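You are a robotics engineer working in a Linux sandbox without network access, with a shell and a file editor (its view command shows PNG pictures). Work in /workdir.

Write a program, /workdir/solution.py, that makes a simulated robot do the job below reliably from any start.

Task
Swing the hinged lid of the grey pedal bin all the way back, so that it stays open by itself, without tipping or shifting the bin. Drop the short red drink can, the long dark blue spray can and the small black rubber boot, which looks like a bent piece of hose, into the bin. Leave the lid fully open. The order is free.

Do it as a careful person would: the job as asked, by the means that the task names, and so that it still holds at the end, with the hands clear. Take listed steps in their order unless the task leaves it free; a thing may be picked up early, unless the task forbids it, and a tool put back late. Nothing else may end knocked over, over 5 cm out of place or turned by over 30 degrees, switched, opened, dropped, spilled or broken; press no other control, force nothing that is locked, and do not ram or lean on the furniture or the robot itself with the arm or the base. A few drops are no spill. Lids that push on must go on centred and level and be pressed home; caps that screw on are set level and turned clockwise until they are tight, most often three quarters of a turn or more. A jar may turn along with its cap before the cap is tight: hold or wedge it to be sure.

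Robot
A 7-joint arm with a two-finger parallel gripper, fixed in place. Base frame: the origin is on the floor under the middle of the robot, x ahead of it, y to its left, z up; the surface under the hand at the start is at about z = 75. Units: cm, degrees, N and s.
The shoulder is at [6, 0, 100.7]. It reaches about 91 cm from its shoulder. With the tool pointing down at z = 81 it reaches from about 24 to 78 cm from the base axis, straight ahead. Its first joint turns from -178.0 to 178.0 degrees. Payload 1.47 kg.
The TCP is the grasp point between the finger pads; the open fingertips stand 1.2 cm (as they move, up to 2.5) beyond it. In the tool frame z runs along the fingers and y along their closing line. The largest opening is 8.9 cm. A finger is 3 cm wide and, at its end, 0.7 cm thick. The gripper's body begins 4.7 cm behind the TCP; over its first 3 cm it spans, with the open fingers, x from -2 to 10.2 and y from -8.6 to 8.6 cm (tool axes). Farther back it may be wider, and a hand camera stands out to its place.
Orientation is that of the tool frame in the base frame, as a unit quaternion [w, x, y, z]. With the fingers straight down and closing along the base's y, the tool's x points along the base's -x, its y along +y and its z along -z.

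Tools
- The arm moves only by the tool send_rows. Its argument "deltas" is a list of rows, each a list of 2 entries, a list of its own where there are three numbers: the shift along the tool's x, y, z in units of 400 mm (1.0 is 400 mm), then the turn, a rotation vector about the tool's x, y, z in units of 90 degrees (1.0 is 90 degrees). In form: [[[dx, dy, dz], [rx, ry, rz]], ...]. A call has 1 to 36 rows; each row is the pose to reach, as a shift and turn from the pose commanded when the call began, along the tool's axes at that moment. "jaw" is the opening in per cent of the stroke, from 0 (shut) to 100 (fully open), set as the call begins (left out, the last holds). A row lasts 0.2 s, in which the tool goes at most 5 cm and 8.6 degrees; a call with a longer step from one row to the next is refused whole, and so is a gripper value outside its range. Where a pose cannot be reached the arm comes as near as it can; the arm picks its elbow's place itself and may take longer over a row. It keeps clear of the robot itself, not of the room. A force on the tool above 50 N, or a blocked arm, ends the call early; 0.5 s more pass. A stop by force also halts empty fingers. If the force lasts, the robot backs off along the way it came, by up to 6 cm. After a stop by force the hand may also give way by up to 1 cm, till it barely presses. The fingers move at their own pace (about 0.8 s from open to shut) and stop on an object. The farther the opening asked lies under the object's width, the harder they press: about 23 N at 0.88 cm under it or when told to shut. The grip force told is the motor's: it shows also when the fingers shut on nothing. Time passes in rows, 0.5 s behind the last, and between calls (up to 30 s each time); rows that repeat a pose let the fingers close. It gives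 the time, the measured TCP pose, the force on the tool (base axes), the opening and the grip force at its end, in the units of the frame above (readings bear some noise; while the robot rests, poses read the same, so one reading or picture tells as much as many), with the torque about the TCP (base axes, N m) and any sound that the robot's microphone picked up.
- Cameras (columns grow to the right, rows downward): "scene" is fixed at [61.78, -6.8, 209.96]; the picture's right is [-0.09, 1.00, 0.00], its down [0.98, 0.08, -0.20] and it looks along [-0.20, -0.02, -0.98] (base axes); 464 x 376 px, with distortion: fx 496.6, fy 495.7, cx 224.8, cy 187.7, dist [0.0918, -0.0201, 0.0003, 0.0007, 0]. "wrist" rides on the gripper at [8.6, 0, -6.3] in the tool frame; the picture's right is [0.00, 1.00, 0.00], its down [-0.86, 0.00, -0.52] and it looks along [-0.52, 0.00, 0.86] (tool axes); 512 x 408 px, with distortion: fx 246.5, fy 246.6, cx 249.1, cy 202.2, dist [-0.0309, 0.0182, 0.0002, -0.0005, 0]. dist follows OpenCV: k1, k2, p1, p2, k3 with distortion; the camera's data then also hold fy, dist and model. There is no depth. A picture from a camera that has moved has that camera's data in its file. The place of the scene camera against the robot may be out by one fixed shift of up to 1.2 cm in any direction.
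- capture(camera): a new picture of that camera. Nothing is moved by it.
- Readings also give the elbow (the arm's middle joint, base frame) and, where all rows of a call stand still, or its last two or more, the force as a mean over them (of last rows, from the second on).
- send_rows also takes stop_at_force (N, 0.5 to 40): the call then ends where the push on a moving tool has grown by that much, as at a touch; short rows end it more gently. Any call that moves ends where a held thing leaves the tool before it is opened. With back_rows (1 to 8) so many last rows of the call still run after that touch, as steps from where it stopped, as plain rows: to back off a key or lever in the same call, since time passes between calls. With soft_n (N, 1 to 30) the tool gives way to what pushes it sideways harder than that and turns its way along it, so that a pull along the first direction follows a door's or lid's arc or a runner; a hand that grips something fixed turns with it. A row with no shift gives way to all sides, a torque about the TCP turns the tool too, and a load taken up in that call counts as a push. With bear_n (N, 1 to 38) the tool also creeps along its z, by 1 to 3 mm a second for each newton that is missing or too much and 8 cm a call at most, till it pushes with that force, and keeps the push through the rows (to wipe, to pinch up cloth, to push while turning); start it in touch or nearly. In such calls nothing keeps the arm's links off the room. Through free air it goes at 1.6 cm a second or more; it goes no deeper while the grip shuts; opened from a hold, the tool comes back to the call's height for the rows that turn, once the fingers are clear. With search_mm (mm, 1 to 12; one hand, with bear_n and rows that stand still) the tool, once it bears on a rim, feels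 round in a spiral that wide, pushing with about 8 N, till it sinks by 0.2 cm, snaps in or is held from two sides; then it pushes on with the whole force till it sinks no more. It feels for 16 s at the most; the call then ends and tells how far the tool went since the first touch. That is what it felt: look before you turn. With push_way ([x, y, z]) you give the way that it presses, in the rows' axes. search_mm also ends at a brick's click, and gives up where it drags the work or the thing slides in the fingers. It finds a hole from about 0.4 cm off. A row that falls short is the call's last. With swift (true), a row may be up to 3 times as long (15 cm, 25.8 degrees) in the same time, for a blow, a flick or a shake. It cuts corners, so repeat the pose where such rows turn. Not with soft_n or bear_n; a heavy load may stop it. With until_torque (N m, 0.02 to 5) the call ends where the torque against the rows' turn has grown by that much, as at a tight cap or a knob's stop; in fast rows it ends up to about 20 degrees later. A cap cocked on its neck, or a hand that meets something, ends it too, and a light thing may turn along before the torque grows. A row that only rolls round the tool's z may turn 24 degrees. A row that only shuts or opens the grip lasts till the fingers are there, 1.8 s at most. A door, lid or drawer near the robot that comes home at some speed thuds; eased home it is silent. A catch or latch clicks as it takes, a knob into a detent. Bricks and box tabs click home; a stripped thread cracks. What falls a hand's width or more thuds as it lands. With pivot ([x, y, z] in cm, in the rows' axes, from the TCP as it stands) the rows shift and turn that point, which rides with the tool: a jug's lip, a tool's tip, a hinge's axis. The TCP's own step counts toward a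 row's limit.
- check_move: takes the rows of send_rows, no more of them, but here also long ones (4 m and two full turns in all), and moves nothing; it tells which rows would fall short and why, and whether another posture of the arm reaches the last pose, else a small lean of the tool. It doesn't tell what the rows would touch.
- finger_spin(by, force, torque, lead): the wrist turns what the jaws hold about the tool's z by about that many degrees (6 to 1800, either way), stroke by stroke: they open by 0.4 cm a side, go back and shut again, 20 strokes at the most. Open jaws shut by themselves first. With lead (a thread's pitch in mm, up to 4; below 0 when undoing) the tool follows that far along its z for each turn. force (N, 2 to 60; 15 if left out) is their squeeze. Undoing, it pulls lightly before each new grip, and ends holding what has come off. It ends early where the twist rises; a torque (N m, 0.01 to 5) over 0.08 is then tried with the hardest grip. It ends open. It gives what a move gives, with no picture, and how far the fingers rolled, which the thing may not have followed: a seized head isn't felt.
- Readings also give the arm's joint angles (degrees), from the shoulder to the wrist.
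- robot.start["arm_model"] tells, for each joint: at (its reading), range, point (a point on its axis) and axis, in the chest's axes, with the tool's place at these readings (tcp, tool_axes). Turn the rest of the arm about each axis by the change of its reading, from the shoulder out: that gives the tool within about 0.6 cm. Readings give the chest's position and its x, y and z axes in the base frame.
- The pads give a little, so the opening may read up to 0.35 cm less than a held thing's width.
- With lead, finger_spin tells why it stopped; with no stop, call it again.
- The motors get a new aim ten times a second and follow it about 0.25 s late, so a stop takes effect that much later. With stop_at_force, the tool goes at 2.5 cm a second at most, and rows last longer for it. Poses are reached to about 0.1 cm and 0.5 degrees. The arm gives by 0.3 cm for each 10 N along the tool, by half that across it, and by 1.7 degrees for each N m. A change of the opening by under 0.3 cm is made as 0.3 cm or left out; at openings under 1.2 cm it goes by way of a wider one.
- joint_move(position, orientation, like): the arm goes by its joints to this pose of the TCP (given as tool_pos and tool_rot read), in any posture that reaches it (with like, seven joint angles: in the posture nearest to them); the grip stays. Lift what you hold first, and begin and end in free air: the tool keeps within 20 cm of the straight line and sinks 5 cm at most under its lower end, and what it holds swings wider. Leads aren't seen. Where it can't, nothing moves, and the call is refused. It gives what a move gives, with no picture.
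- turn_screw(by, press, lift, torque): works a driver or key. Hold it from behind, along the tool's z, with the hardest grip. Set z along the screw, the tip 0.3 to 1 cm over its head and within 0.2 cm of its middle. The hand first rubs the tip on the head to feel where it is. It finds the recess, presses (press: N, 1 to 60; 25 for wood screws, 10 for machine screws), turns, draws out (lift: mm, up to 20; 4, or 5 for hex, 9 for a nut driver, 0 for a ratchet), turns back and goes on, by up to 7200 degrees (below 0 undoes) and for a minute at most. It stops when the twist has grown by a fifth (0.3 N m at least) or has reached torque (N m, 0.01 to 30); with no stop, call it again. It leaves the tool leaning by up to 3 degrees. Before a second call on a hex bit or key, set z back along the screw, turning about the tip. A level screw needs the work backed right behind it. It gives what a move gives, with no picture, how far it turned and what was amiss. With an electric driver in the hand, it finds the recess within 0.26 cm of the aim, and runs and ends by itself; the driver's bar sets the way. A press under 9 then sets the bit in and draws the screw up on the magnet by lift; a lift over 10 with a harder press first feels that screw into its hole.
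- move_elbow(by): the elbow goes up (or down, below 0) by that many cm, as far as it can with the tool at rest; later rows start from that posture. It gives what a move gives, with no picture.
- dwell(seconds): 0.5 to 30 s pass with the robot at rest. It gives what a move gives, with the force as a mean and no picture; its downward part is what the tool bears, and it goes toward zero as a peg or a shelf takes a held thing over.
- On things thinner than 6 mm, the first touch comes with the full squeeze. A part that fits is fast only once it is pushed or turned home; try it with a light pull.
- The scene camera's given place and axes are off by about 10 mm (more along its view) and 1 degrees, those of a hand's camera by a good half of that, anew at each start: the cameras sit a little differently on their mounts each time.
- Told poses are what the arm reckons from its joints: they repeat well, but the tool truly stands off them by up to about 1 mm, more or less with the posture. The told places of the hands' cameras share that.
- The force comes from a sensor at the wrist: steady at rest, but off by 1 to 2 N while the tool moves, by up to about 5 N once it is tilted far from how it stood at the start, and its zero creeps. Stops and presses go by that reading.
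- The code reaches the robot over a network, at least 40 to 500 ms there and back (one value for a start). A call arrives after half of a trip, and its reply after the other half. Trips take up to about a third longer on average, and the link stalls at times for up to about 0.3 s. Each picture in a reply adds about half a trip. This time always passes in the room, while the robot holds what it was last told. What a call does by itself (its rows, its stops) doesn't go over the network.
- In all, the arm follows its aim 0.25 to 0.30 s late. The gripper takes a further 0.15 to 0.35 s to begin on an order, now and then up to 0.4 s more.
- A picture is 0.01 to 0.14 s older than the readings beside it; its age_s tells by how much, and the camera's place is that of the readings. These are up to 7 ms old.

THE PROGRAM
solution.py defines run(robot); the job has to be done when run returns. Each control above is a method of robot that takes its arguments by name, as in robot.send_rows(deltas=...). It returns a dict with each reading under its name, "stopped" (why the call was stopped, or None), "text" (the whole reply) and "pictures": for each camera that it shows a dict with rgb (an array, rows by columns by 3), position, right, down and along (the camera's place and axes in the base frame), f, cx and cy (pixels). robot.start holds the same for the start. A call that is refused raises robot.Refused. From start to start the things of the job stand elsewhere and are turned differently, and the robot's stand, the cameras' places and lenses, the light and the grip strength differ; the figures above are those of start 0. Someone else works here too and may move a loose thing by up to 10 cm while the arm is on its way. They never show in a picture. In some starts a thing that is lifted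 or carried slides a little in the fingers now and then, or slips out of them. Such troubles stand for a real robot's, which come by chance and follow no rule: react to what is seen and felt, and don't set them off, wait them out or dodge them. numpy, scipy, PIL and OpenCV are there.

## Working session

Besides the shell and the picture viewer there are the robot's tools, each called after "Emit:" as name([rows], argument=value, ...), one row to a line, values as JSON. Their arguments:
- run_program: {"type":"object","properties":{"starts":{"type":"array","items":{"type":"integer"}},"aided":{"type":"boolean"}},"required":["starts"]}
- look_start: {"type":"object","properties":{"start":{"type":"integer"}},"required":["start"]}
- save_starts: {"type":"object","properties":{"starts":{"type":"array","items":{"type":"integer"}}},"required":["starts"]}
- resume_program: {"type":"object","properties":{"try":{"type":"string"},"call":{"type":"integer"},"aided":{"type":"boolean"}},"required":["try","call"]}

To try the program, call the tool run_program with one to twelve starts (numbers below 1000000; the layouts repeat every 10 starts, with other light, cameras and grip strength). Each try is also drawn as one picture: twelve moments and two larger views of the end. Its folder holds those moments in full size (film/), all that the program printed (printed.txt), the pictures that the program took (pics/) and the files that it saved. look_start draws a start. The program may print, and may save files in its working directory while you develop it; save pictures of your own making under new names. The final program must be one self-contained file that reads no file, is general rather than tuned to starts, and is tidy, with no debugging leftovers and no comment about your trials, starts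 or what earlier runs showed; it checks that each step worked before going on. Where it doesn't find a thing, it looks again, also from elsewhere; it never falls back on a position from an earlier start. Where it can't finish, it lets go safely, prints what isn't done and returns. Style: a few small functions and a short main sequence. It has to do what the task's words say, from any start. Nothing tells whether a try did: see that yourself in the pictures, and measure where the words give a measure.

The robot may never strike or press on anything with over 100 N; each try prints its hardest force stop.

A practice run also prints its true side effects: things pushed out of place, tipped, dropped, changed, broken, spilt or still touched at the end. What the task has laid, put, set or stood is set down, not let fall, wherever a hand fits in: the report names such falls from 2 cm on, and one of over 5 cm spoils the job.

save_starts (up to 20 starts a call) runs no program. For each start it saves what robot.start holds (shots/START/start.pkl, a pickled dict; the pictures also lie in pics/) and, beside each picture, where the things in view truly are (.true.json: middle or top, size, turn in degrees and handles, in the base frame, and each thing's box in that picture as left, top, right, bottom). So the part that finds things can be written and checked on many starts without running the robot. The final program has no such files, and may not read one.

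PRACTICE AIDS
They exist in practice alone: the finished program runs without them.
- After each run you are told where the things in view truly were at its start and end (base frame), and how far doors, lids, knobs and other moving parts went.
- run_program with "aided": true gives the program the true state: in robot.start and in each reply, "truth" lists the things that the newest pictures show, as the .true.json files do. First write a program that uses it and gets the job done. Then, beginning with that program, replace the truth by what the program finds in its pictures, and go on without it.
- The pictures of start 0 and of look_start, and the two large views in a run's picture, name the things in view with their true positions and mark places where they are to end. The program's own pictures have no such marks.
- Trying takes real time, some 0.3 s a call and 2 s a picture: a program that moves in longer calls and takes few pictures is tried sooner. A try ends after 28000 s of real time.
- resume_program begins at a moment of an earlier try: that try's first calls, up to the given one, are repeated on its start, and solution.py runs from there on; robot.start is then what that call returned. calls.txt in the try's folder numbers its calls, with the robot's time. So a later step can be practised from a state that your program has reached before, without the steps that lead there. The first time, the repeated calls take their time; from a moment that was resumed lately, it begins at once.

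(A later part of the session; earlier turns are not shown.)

View /workdir/tmp/scene_b.png

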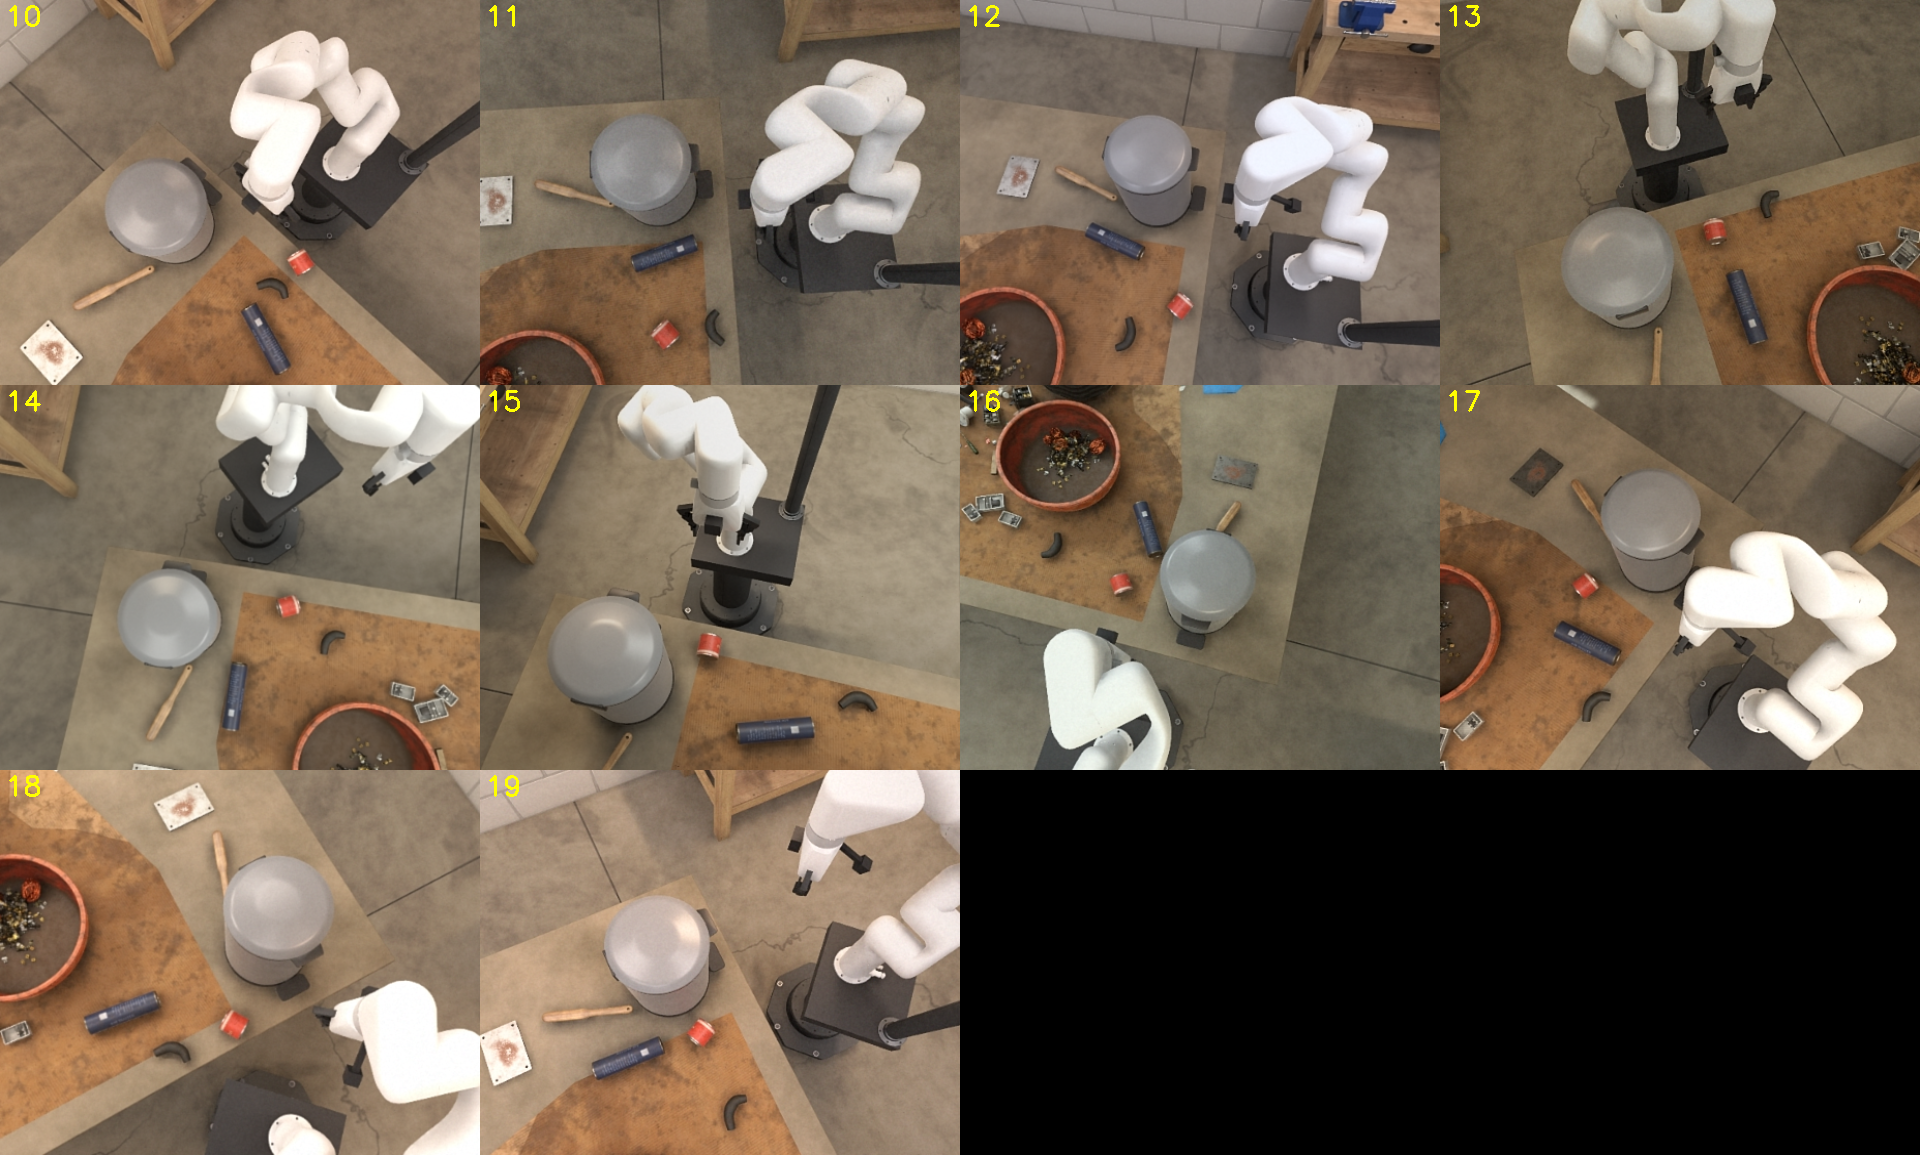

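```bash
cd /workdir && cat > tmp/zoom.py <<'E'
import pickle, numpy as np, cv2, json
def crop(i,cam,name,pad=15,size=480):
    d=pickle.load(open(f'shots/{i}/start.pkl','rb'))
    im=np.array(d['pictures'][cam]['rgb'])[:,:,::-1]
    t=[t for t in json.load(open(f'shots/{i}/pics/000_{cam}.true.json'))['things'] if t['name']==name][0]
    l,tp,r,b=t['box']; cx,cy=(l+r)//2,(tp+b)//2; h=max(r-l,b-tp)//2+pad
    im=cv2.copyMakeBorder(im,200,200,200,200,0)
    return cv2.resize(im[200+cy-h:200+cy+h,200+cx-h:200+cx+h],(size,size),interpolation=cv2.INTER_CUBIC)
a=[crop(0,'wrist','pedal bin lid'),crop(8,'wrist','pedal bin lid'),crop(7,'wrist','pedal bin lid'),crop(16,'scene','pedal bin lid',30)]
b=[crop(13,'scene','pedal bin lid',30),crop(8,'scene','pedal bin lid',30),crop(15,'scene','pedal bin lid',30),crop(18,'scene','pedal bin lid',30)]
cv2.imwrite('tmp/z.png',np.vstack([np.hstack(a),np.hstack(b)]))
E
python3 tmp/zoom.py
cat > tmp/fk.py <<'E'
import pickle, numpy as np
from scipy.spatial.transform import Rotation as Ro
np.set_printoptions(precision=3,suppress=True)
for s in (0,4):
    d=pickle.load(open(f'shots/{s}/start.pkl','rb'))
    m=d['arm_model']
    P=np.array(m['point']);A=np.array(m['axis']);at=np.array(m['at'])
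    # bring to zero
    tcp=np.array(m['tcp']);R=np.array(m['tool_axes']).T
    for j in range(7):
        r=Ro.from_rotvec(A[j]/np.linalg.norm(A[j])*np.radians(-at[j])).as_matrix()
        for k in range(j+1,7):
            P[k]=P[j]+r@(P[k]-P[j]);A[k]=r@A[k]
        tcp=P[j]+r@(tcp-P[j]);R=r@R
    print(P,A,tcp,R,m['range'],sep='\n')
E
python3 tmp/fk.py
```

```text
[[ 6.     0.     0.   ]
 [ 6.     0.     0.   ]
 [ 6.001  0.003 29.298]
 [11.249 -0.    29.299]
 [ 3.502  0.003 63.553]
 [ 3.502  0.003 63.553]
 [-4.1   -0.004 73.252]]
[[ 0.  0.  1.]
 [-0.  1.  0.]
 [ 0. -0.  1.]
 [-0.  1.  0.]
 [ 0. -0.  1.]
 [-0.  1.  0.]
 [ 0.  0.  1.]]
[-4.099 -0.007 88.232]
[[-1. -0.  0.]
 [ 0. -1.  0.]
 [ 0.  0.  1.]]
[[-175.0, 175.0], [-116.0, 118.0], [-175.0, 175.0], [-3.0, 181.0], [-175.0, 175.0], [-95.0, 178.0], [-175.0, 175.0]]
[[ 6.     0.     0.   ]
 [ 6.     0.     0.   ]
 [ 6.001 -0.005 29.299]
 [11.25   0.004 29.303]
 [ 3.502 -0.004 63.544]
 [ 3.502 -0.004 63.544]
 [-4.106 -0.005 73.244]]
[[ 0.  0.  1.]
 [ 0.  1.  0.]
 [-0.  0.  1.]
 [-0.  1. -0.]
 [-0. -0.  1.]
 [-0.  1.  0.]
 [-0.  0.  1.]]
[-4.105  0.    88.224]
[[-1.  0. -0.]
 [-0. -1.  0.]
 [-0.  0.  1.]]
[[-175.0, 175.0], [-116.0, 118.0], [-175.0, 175.0], [-3.0, 181.0], [-175.0, 175.0], [-95.0, 178.0], [-175.0, 175.0]]
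```

View /workdir/tmp/z.png

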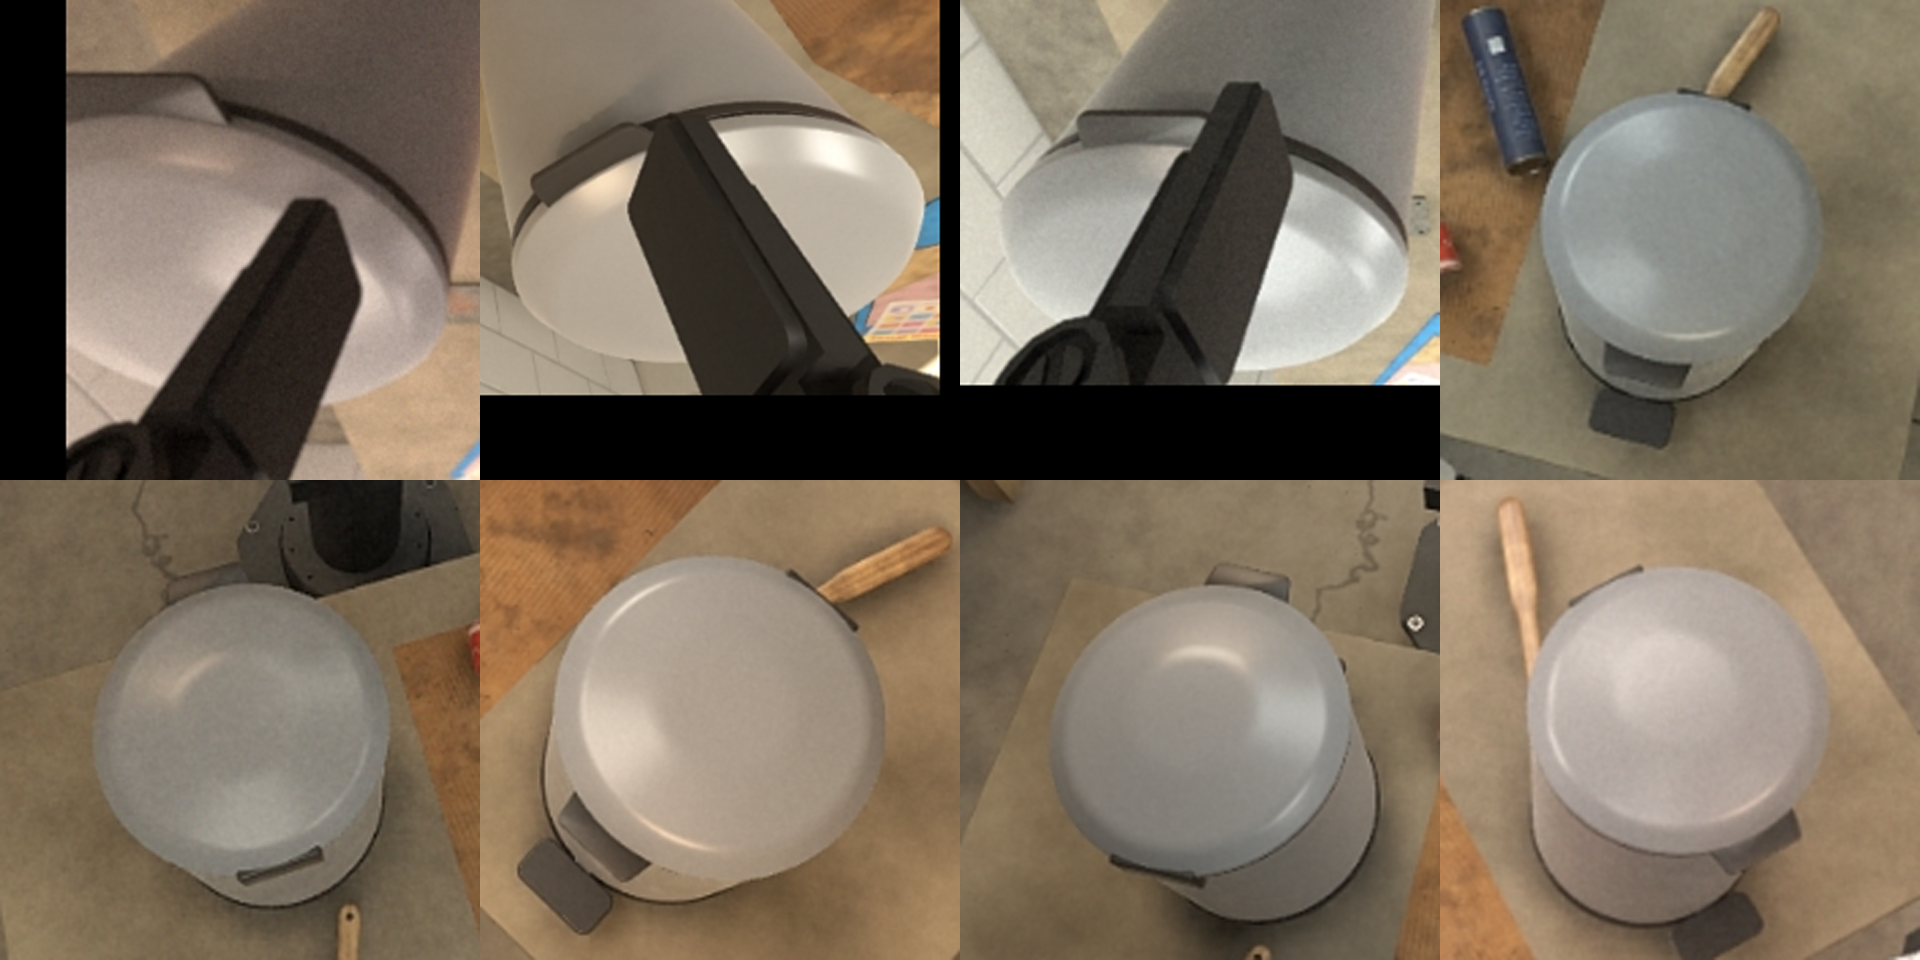

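```bash
cd /workdir && mkdir -p dev && cat > dev/base.py <<'E'
import numpy as np, cv2, pickle
from scipy.spatial.transform import Rotation as Rot
np.set_printoptions(precision=2, suppress=True, linewidth=150)
UP = np.array([0, 0, 1.0])

def unit(v):
    v = np.asarray(v, float)
    return v / np.linalg.norm(v)

def frame(z, x):
    z = unit(z); x = unit(np.asarray(x, float) - np.dot(x, z) * z)
    return np.column_stack([x, np.cross(z, x), z])

def turn(axis, deg):
    return Rot.from_rotvec(unit(axis) * np.radians(deg)).as_matrix()

def quat(R):
    x, y, z, w = Rot.from_matrix(R).as_quat()
    return [float(w), float(x), float(y), float(z)]

PT = np.array([[6,0,0],[6,0,0],[6,0,29.3],[11.25,0,29.3],[3.5,0,63.55],[3.5,0,63.55],[-4.1,0,73.25]]) + [0,0,100.7]
AX = np.array([[0,0,1],[0,1,0],[0,0,1],[0,1,0],[0,0,1],[0,1,0],[0,0,1.]])
TCP0 = np.array([-4.1,0,88.23+100.7]); R0 = np.diag([-1,-1,1.])
LO = np.array([-175,-116,-175,-3,-175,-95,-175.]); HI = np.array([175,118,175,181,175,178,175.])

def fk(q):
    R = np.eye(3); t = np.zeros(3); P = []; A = []
    for j in range(7):
        P.append(R @ PT[j] + t); A.append(R @ AX[j])
        c, s = np.cos(np.radians(q[j])), np.sin(np.radians(q[j]))
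        r = np.array([[c,-s,0],[s,c,0],[0,0,1]]) if j % 2 == 0 else np.array([[c,0,s],[0,1,0],[-s,0,c]])
        t = t + R @ (PT[j] - r @ PT[j]); R = R @ r
    return R @ TCP0 + t, R @ R0, np.array(P), np.array(A)

def ik(p, R, q0, it=100):
    q = np.array(q0, float)
    for _ in range(it):
        p1, R1, P, A = fk(q)
        e = np.r_[(p - p1) / 30, Rot.from_matrix(R @ R1.T).as_rotvec()]
        n = np.linalg.norm(e)
        if n < 1e-3: return q, True
        J = np.vstack([np.cross(A, p1 - P).T / 30, A.T])
        dq = J.T @ np.linalg.solve(J @ J.T + 1e-3 * np.eye(6), e * min(1, 0.3 / n))
        q = np.clip(q + np.degrees(dq), LO + 1, HI - 1)
    return q, False

class Arm:
    def __init__(s, robot):
        s.robot = robot; s.r = robot.start; s.n = 0; s.truth = {}; s.note(robot.start, 'start')
    def note(s, r, what):
        s.r = r
        for t in r.get('truth', []) if isinstance(r.get('truth'), list) else (r.get('truth') or {}).get('things', []):
            s.truth[t['name']] = t
        if 'tool_pos' in r:
            s.p = np.array(r['tool_pos']); w, x, y, z = r['tool_rot']; s.R = Rot.from_quat([x, y, z, w]).as_matrix(); s.q = np.array(r['joint angles'])
            print(f"{what} t={r['clock']:.1f} p={s.p} z={s.R[:,2]} q={s.q.round()} F={r['force']} gap={r['finger_gap']} stop={r['stopped']} pics={list(r.get('pictures',{}))}",
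                  [l for l in r['text'].split('\n') if l.split(':')[0] not in ('clock','tool_pos','tool_rot','force','ft_torque','finger_gap','grasp_force','joint angles','elbow','chest position','chest axes')])
        return r
    def rows(s, poses):
        return [[list(map(float, s.R.T @ (p - s.p) / 40)), list(map(float, Rot.from_matrix(s.R.T @ R).as_rotvec() / (np.pi / 2)))] for p, R in poses]
    def follow(s, way, step=4.0, deg=7.5, **kw):
        poses = []; p0, R0 = s.p, s.R
        for p, R in way:
            p = np.asarray(p, float); rv = Rot.from_matrix(R0.T @ R).as_rotvec()
            n = int(max(1, np.ceil(np.linalg.norm(p - p0) / step), np.ceil(np.degrees(np.linalg.norm(rv)) / deg)))
            poses += [(p0 + (p - p0) * k / n, R0 @ Rot.from_rotvec(rv * k / n).as_matrix()) for k in range(1, n + 1)]
            p0, R0 = p, R
        while poses:
            n = 0
            while n < min(36, len(poses)) and Rot.from_matrix(s.R.T @ poses[n][1]).magnitude() < 2.6: n += 1
            part, poses = poses[:n], poses[n:]
            r = s.note(s.robot.send_rows(deltas=s.rows(part), **kw), 'rows')
            if r['stopped']: return False
        return True
    def go(s, p, R, **kw):
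        return s.follow([(p, R)], **kw)
    def jmove(s, p, R, like=None):
        kw = {} if like is None else {'like': list(map(float, like))}
        return s.note(s.robot.joint_move(position=list(map(float, p)), orientation=quat(R), **kw), 'jmove')
    def snap(s, cam='wrist', tag=''):
        r = s.robot.capture(camera=cam); s.note(r, 'cap')
        pic = r['pictures'][cam]; s.n += 1
        pickle.dump({'pic': pic, 'truth': r.get('truth'), 'p': s.p, 'R': s.R, 'q': s.q, 'gap': s.r.get('finger_gap')}, open(f'snap_{s.n:02d}_{cam}_{tag}.pkl', 'wb'))
        return pic
E
cat > dev/e1.py <<'E'
def run(robot):
    print(robot.start['truth'])
    a = Arm(robot)
    L = a.truth['pedal bin lid']; c = np.array(L['centre']); piv = np.array(L['pivot']); h = np.array(L['handles'][0])
    u = unit((piv - c) * [1,1,0]); v = np.cross(UP, u)
    def aim(pitch, d=u):
        z = np.cos(np.radians(pitch)) * d - np.sin(np.radians(pitch)) * UP
        return frame(z, UP + d)
    R = aim(60)
    q, ok = ik(h - 12 * u + 14 * UP, R, [0, -20, 0, 100, 0, 60, 0]); print(q, ok)
    a.jmove(h - 12 * u + 14 * UP, R, q)
    a.snap(); a.snap('scene')
    a.go(h - 10 * u + 10 * UP, aim(30)); a.snap()
    a.go(h - 8 * u + 0 * UP, aim(10)); a.snap()
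    a.go(h - 6 * u - 7 * UP, aim(0)); a.snap(); a.snap('scene')
    a.go(h - 6 * u - 3 * UP, aim(0), jaw=0); a.snap()
    a.go(h - 2.5 * u - 3 * UP, aim(0)); a.snap()
    a.go(h + 1 * u - 3 * UP, aim(0), stop_at_force=3); a.snap()
    a.go(a.p - 0.5 * u, aim(0))
    a.go(a.p + 4 * UP, aim(0), step=0.5); a.snap(); a.snap('scene')
    print(a.truth['pedal bin lid'])
E
cat dev/base.py dev/e1.py > solution.py
```

```text
(no output)
```

Emit:
run_program(starts=[0], aided=true)

```text
start 0: the program ran to its end; ended at 20 s after 20 calls; force stops 0; side effects: waste bin lid is still touched; waste bin lid was not taken as far as it goes; picture: runs/002_start0/film.png
truly, at the start (base frame, cm): pedal bin lid middle [59.9, -25.0, 111.3], turned to -0.0 degrees (shut 0.0, open 94.0); drink can middle [41.4, 12.1, 78.2], turned 74.0 degrees; bent boot middle [53.3, 11.2, 76.4], turned 128.0 degrees; spray can middle [65.7, 19.2, 77.8], turned 73.0 degrees
truly, at the end (base frame, cm): pedal bin lid middle [60.3, -25.0, 112.5], turned to 5.5 degrees (shut 0.0, open 94.0); drink can middle [41.4, 12.1, 78.2], turned 74.0 degrees; bent boot middle [53.3, 11.2, 76.4], turned 128.0 degrees; spray can middle [65.7, 19.2, 77.8], turned 73.0 degrees; pedal bin middle [60.2, -25.0, 92.2], turned -90.0 degrees; pedal middle [45.2, -25.1, 78.9], turned to -0.0 degrees (shut 0.0, open 6.0)
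truly, parts that move: pedal bin lid turns from 0 (shut) to 94 (open) degrees: -0 at the start, -0 to 5.5 on the way, 5.5 at the end; pedal turns from 0 (shut) to 6 (open) degrees: -0 at the start, -0 to -0 on the way, -0 at the end
 [75.0, 80.7]}]
start t=0.0 p=[ 43.01  -5.49 122.98] z=[ 0. -0. -1.] q=[  96.  -44.  -51.   81.  -40.  123. -150.] F=[0.0, 0.0, 0.0] gap=8.89 stop=None pics=['scene', 'wrist'] []
[ -4.88 -37.35 -29.62 108.69  -1.58  78.99 -33.29] True
jmove t=3.2 p=[ 34.29 -25.05 124.08] z=[ 0.5   0.   -0.87] q=[ -5. -37. -30. 109.  -1.  79. -34.] F=[-0.3, 0.3, 0.0] gap=8.89 stop=None pics=[] []
rows t=5.7 p=[ 36.27 -24.93 120.15] z=[ 0.87  0.   -0.5 ] q=[ -4. -58. -36. 140.   6.  40. -42.] F=[-1.1, 0.4, -0.1] gap=8.89 stop=None pics=[] ["joints allow a turn about the tool's z of: [250.0, -180.0]"]
rows t=7.6 p=[ 38.33 -25.02 110.07] z=[ 0.99  0.   -0.17] q=[  9. -74. -60. 164.   7.   6. -65.] F=[-1.4, 0.1, -0.1] gap=8.89 stop=None pics=[] ["joints allow a turn about the tool's z of: [290.0, -170.0]"]
rows t=9.3 p=[ 40.32 -24.9  103.11] z=[ 1. -0. -0.] q=[ 21. -88. -85. 168.   0. -10. -84.] F=[-1.7, 0.6, -0.3] gap=8.89 stop=None pics=[] ["joints allow a turn about the tool's z of: [340.0, -260.0]"]
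rows t=11.6 p=[ 40.29 -25.07 107.09] z=[1. 0. 0.] q=[ 21. -85. -76. 167.   2.  -8. -78.] F=[-1.6, 0.3, -0.4] gap=0.0 stop=None pics=[] ["joints allow a turn about the tool's z of: [320.0, -170.0]"]
rows t=13.0 p=[ 43.82 -24.98 107.11] z=[ 1.  0. -0.] q=[ 32. -83. -77. 164.   2. -16. -78.] F=[-1.8, 0.3, -0.3] gap=0.0 stop=None pics=[] ["joints allow a turn about the tool's z of: [330.0, -190.0]"]
rows t=15.2 p=[ 45.42 -24.93 107.16] z=[1. 0. 0.] q=[ 36. -82. -78. 162.   2. -19. -77.] F=[-1.5, 0.4, -0.6] gap=0.0 stop=stopped in row 1: the force on the tool changed by as much as was asked; the commanded pose now lies on the row's line, as far along as the tool got pics=[] ["joints allow a turn about the tool's z of: [320.0, -180.0]", "stopped in row 1: the force on the tool changed by as much as was asked; the commanded pose now lies on the row's line, as far along as the tool got"]
rows t=16.6 p=[ 44.93 -25.01 107.15] z=[1. 0. 0.] q=[ 35. -82. -78. 162.   2. -18. -77.] F=[-1.7, 0.5, -0.4] gap=0.0 stop=None pics=[] ["joints allow a turn about the tool's z of: [320.0, -180.0]"]
rows t=19.0 p=[ 44.89 -25.03 111.06] z=[ 1.    0.01 -0.  ] q=[ 34. -78. -70. 160.   5. -16. -72.] F=[-1.9, 0.6, -1.5] gap=0.0 stop=None pics=[] ["joints allow a turn about the tool's z of: [320.0, -200.0]"]
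{'name': 'pedal bin lid', 'centre': [60.3, -25.0, 112.5], 'handles': [[46.6, -25.1, 112.6]], 'moves': 'turns', 'axis': [0.0, 1.0, 0.0], 'pivot': [72.7, -25.0, 109.9], 'now': 5.5, 'shut_open': [0.0, 94.0]}
```

```bash
cd /workdir && ls runs/002_start0 runs/002_start0/* && cat runs/002_start0/calls.txt && head -c 1500 runs/002_start0/printed.txt
cat > dev/sheet.py <<'E'
import sys, glob, cv2, numpy as np
def sheet(files, out, cols=4, w=480):
    ims=[]
    for f in files:
        im=cv2.imread(f); im=cv2.resize(im,(w,int(w*0.8)),interpolation=cv2.INTER_AREA if im.shape[1]>w else cv2.INTER_CUBIC)
        cv2.putText(im,f.split('/')[-1][:-4],(5,18),0,0.55,(0,255,255),1); ims.append(im)
    while len(ims)%cols: ims.append(np.zeros_like(ims[0]))
    cv2.imwrite(out,np.vstack([np.hstack(ims[i:i+cols]) for i in range(0,len(ims),cols)]))
if __name__=='__main__':
    sheet(sys.argv[3:], sys.argv[1], int(sys.argv[2]), min(640,1920//int(sys.argv[2])))
E
python3 dev/sheet.py tmp/s.png 4 runs/002_start0/pics/*.png
```

```text
runs/002_start0/calls.txt
runs/002_start0/film.png
runs/002_start0/printed.txt
runs/002_start0/snap_01_wrist_.pkl
runs/002_start0/snap_02_scene_.pkl
runs/002_start0/snap_03_wrist_.pkl
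runs/002_start0/snap_04_wrist_.pkl
runs/002_start0/snap_05_wrist_.pkl
runs/002_start0/snap_06_scene_.pkl
runs/002_start0/snap_07_wrist_.pkl
runs/002_start0/snap_08_wrist_.pkl
runs/002_start0/snap_09_wrist_.pkl
runs/002_start0/snap_10_wrist_.pkl
runs/002_start0/snap_11_scene_.pkl
runs/002_start0/solution.py

runs/002_start0:
calls.txt
film
film.png
pics
printed.txt
snap_01_wrist_.pkl
snap_02_scene_.pkl
snap_03_wrist_.pkl
snap_04_wrist_.pkl
snap_05_wrist_.pkl
snap_06_scene_.pkl
snap_07_wrist_.pkl
snap_08_wrist_.pkl
snap_09_wrist_.pkl
snap_10_wrist_.pkl
snap_11_scene_.pkl
solution.py

runs/002_start0/film:
00_0s.png
01_4s.png
02_4s.png
03_9s.png
04_9s.png
05_10s.png
06_10s.png
07_15s.png
08_15s.png
09_20s.png
10_20s.png
11_20s.png

runs/002_start0/pics:
000_scene.json
000_scene.png
000_wrist.json
000_wrist.png
002_wrist.json
002_wrist.png
003_scene.json
003_scene.png
005_wrist.json
005_wrist.png
007_wrist.json
007_wrist.png
010_wrist.json
010_wrist.png
011_scene.json
011_scene.png
013_wrist.json
013_wrist.png
015_wrist.json
015_wrist.png
018_wrist.json
018_wrist.png
021_wrist.json
021_wrist.png
022_scene.json
022_scene.png
1 3.2 s joint_move
2 3.4 s capture
3 3.8 s capture
4 5.7 s send_rows
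5 5.9 s capture
6 7.6 s send_rows
7 7.9 s capture
8 9.3 s send_rows
9 9.6 s capture
10 9.9 s capture
11 11.6 s send_rows
12 11.9 s capture
13 13.0 s send_rows
14 13.2 s capture
15 15.2 s send_rows
16 15.4 s capture
17 16.6 s send_rows
18 19.0 s send_rows
19 19.2 s capture
20 19.6 s capture
[{'name': 'pedal bin lid', 'centre': [59.9, -25.0, 111.3], 'handles': [[46.3, -25.0, 110.1]], 'moves': 'turns', 'axis': [0.0, 1.0, 0.0], 'pivot': [72.5, -25.0, 109.9], 'now': -0.0, 'shut_open': [0.0, 94.0]}, {'name': 'drink can', 'centre': [41.4, 12.1, 78.2], 'size': [6.6, 6.3, 6.5], 'yaw': 74.0, 'tilt': 0, 'foot_top_z': [75.0, 81.5]}, {'name': 'bent boot', 'centre': [53.3, 11.2, 76.4], 'size': [10.5, 5.9, 3.2], 'yaw': 128.0, 'tilt': 11, 'foot_top_z': [74.0, 78.7]}, {'name': 'spray can', 'centre': [65.7, 19.2, 77.8], 'size': [20.6, 5.5, 5.7], 'yaw': 73.0, 'tilt': 0, 'foot_top_z': [75.0, 80.7]}]
start t=0.0 p=[ 43.01  -5.49 122.98] z=[ 0. -0. -1.] q=[  96.  -44.  -51.   81.  -40.  123. -150.] F=[0.0, 0.0, 0.0] gap=8.89 stop=None pics=['scene', 'wrist'] []
[ -4.88 -37.35 -29.62 108.69  -1.58  78.99 -33.29] True
jmove t=3.2 p=[ 34.29 -25.05 124.08] z=[ 0.5   0.   -0.87] q=[ -5. -37. -30. 109.  -1.  79. -34.] F=[-0.3, 0.3, 0.0] gap=8.89 stop=None pics=[] []
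rows t=5.7 p=[ 36.27 -24.93 120.15] z=[ 0.87  0.   -0.5 ] q=[ -4. -58. -36. 140.   6.  40. -42.] F=[-1.1, 0.4, -0.1] gap=8.89 stop=None pics=[] ["joints allow a turn about the tool's z of: [250.0, -180.0]"]
rows t=7.6 p=[ 38.33 -25.02 110.07] z=[ 0.99  0.   -0.17] q=[  9. -74. -60. 164.   7.   6. -65.] F=[-1.4, 0.1, -0.1] gap=8.89 stop=None pics=[] ["joints allow a turn about the tool's z of: [290.0, -170.0]"]
rows t=9.3 p=[ 40.32 -24.9  103.11] z=[ 1. -0. -0.] q=[ 21. -88. -85. 168.   0. -10. -84.] F=[-1.7, 0.6, -0.3] gap=8.8
```

View /workdir/tmp/s.png

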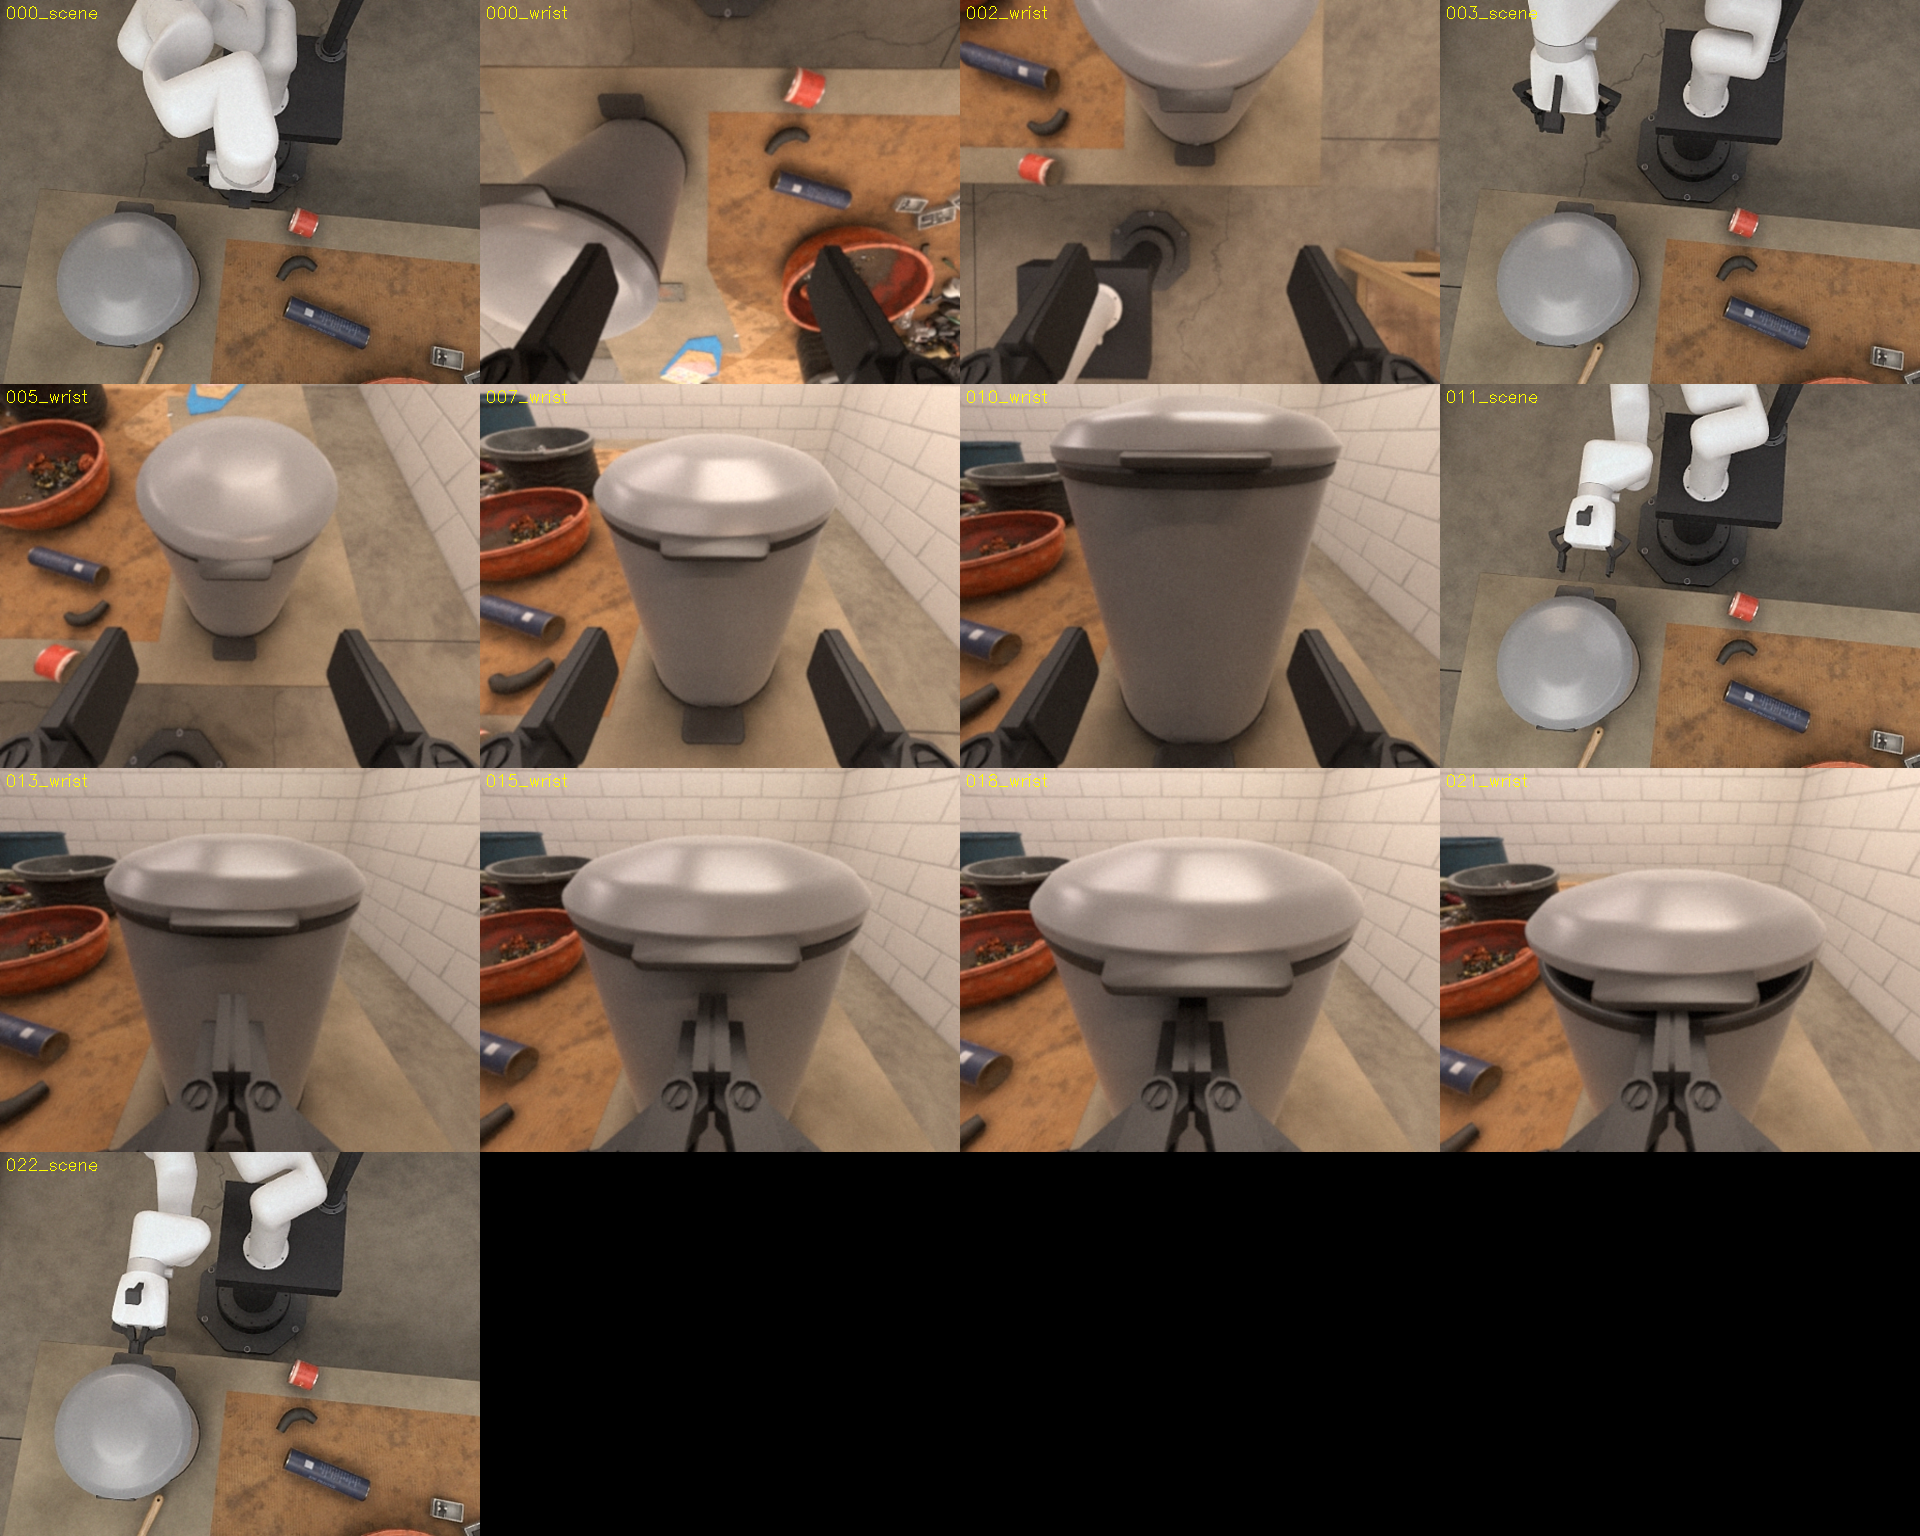

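View /workdir/runs/002_start0/film.png

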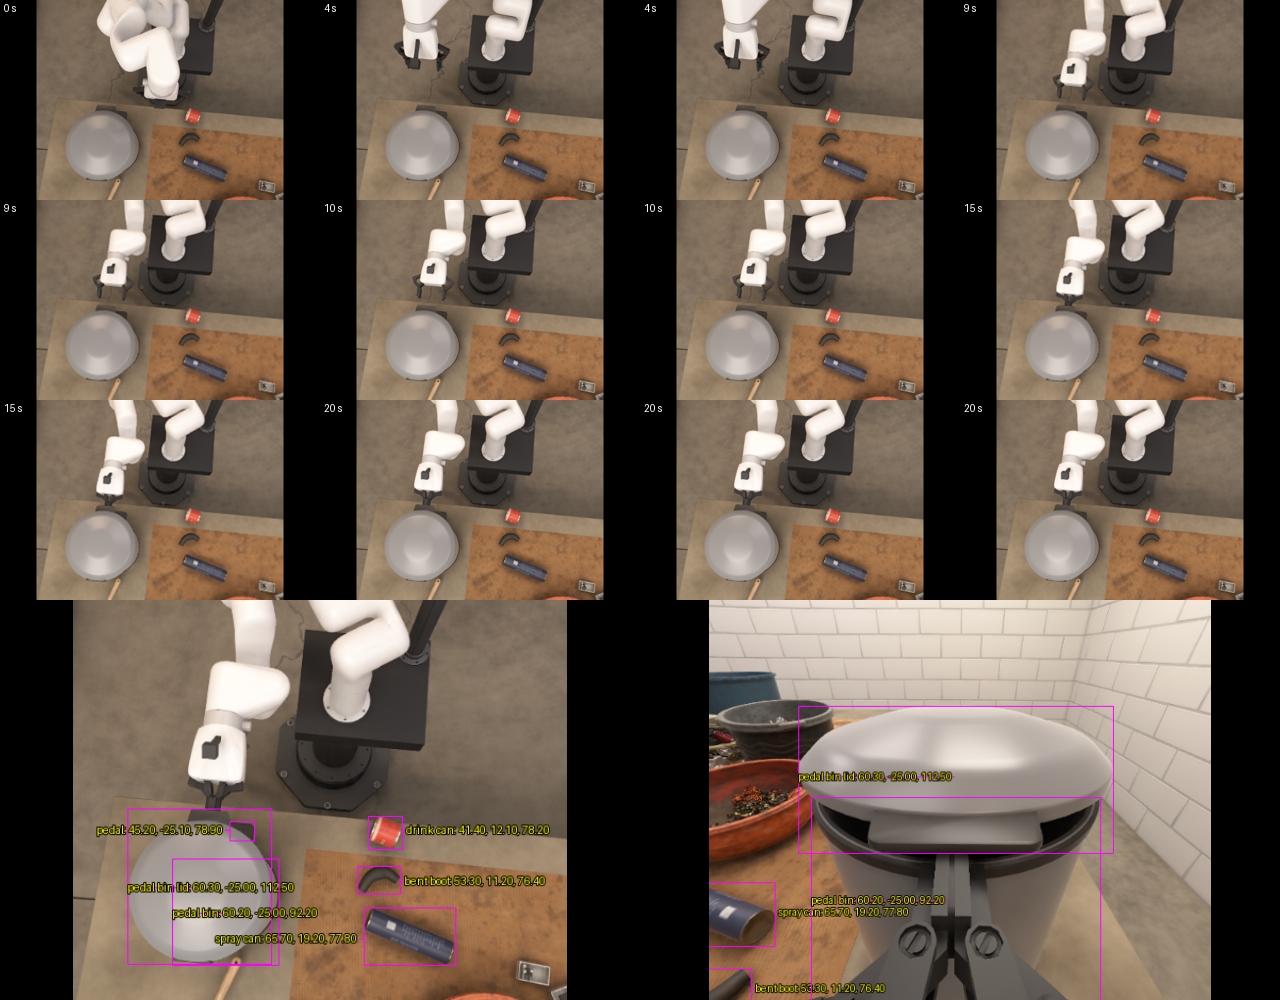

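```bash
cd /workdir && cat > tmp/ns.py <<'E'
exec(open('dev/base.py').read())
def aim(pitch, d=np.array([1.,0,0])):
    z = np.cos(np.radians(pitch)) * d - np.sin(np.radians(pitch)) * UP
    return frame(z, UP + d)
way=[([34.29,-25.05,124.08],60),([36.3,-25,120.1],30),([38.3,-25,110.1],10),([40.3,-25,103.1],0),([40.3,-25,107.1],0),([45.4,-25,107.1],0),([44.9,-25,111.1],0)]
q=np.array([-4.88,-37.35,-29.62,108.69,-1.58,78.99,-33.29])
for (p0,a0),(p1,a1) in zip(way,way[1:]):
    for t in np.linspace(0,1,20):
        q,ok=ik(np.array(p0)*(1-t)+np.array(p1)*t,aim(a0*(1-t)+a1*t),q)
    print(q.round(),ok, fk(q)[2][3])
for q in ([-4,-58,-36,140,6,40,-42],[9,-74,-60,164,7,6,-65],[21,-88,-85,168,0,-10,-84],[21,-85,-76,167,2,-8,-78],[36,-82,-78,162,2,-19,-77]): print(fk(q)[2][3], fk(q)[0])
E
python3 tmp/ns.py
cat > dev/e2.py <<'E'
def run(robot):
    a = Arm(robot)
    a.snap('scene')
    L = a.truth['pedal bin lid']; c = np.array(L['centre']); piv = np.array(L['pivot']); h = np.array(L['handles'][0])
    u = unit((piv - c) * [1,1,0]); v = np.cross(UP, u)
    def aim(pitch, d=u):
        z = np.cos(np.radians(pitch)) * d - np.sin(np.radians(pitch)) * UP
        return frame(z, UP + d)
    def to(p, R):
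        az = np.degrees(np.arctan2(p[1], p[0] - 6))
        q, ok = ik(p, R, [az, -20, 0, 100, 0, 60, 0]); print('plan', q, ok)
        a.jmove(p, R, q)
    to(h - 10 * u + 12 * UP, aim(35)); a.snap(tag='bin')
    to(h - 6 * u + 12 * UP + 12 * v, aim(35, unit(u - 0.5 * v))); a.snap(tag='bin')
    to(h - 6 * u + 12 * UP - 12 * v, aim(35, unit(u + 0.5 * v))); a.snap(tag='bin')
    to(h - 3 * u + 14 * UP, aim(50)); a.snap(tag='bin')
    to(h - 8 * u + 2 * UP, aim(15)); a.snap(tag='bin'); a.snap('scene')
    def hook(deg, r, pitch):
        R = aim(pitch); t = np.radians(deg)
        tip = piv - r * np.cos(t) * u + r * np.sin(t) * UP
        return tip - R @ [1.3, 0, 2.5], R
    a.follow([hook(-5, 31, 10)], jaw=0); a.snap(tag='bin')
    a.follow([hook(-5, 25.7, 10)], step=1)
    a.follow([hook(d, 25.7, 10 - d / 6) for d in range(-4, 16, 2)]); a.snap(); print(a.truth['pedal bin lid'])
    a.follow([hook(d, 25.3, 10 - d / 6) for d in range(16, 50, 3)]); a.snap(); print(a.truth['pedal bin lid'])
    a.follow([hook(d, 25.3, 10 - d / 6) for d in range(50, 77, 3)]); a.snap(); print(a.truth['pedal bin lid'])
    for d in (80, 83, 86, 89):
        a.follow([hook(d, 25.3, 10 - d / 6)], step=0.4); a.snap(); print(a.truth['pedal bin lid'])
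    a.go(a.p - 12 * u, a.R, jaw=100); a.snap(tag='open'); a.snap('scene'); print(a.truth['pedal bin lid'])
    to(h - 10 * u + 12 * UP, aim(35)); a.snap(tag='open')
    to(h + 2 * u + 12 * UP, aim(45)); a.snap(tag='open')
    to(h + 8 * u + 10 * UP, aim(50)); a.snap(tag='open'); a.snap('scene')
    to(h - 10 * u + 14 * UP, aim(35))
    to(h - 10 * u + 14 * UP + 30 * v, aim(50)); a.snap(tag='wide')
    for name in ('drink can', 'bent boot', 'spray can'):
        T = a.truth[name]; p = np.array(T['centre']); d = turn(UP, T['yaw']) @ [1, 0, 0]
        if d @ (p - [6, 0, 0]) < 0: d = -d
        to(p + 25 * UP, frame(-UP, d)); a.snap(tag=name[:4])
        a.go(p + 12 * UP, frame(-UP, d)); a.snap(tag=name[:4]); a.snap('scene')
        a.go(p + 25 * UP, frame(-UP, d))
E
cat dev/base.py dev/e2.py > solution.py
```

```text
[ -4. -58. -36. 140.   6.  40. -42.] True [-16.84  -1.62 119.72]
[  9. -74. -60. 164.   7.   6. -64.] True [-20.4   -8.69 111.36]
[ 21. -88. -85. 168.  -1.  -9. -84.] True [-19.43 -15.4  102.19]
[ 21. -85. -76. 167.   2.  -8. -77.] True [-19.39 -15.05 104.55]
[ 36. -82. -78. 162.   2. -19. -78.] True [-14.2  -21.22 105.95]
[ 34. -78. -70. 160.   6. -16. -72.] True [-14.84 -19.73 108.6 ]
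[-16.76  -1.5  119.83] [ 36.22 -25.33 120.45]
[-20.39  -8.78 111.3 ] [ 38.35 -24.89 109.73]
[-19.45 -15.37 102.18] [ 40.15 -25.56 103.07]
[-19.32 -15.18 104.52] [ 40.45 -24.75 107.14]
[-14.33 -21.12 105.86] [ 45.24 -24.97 107.04]
```

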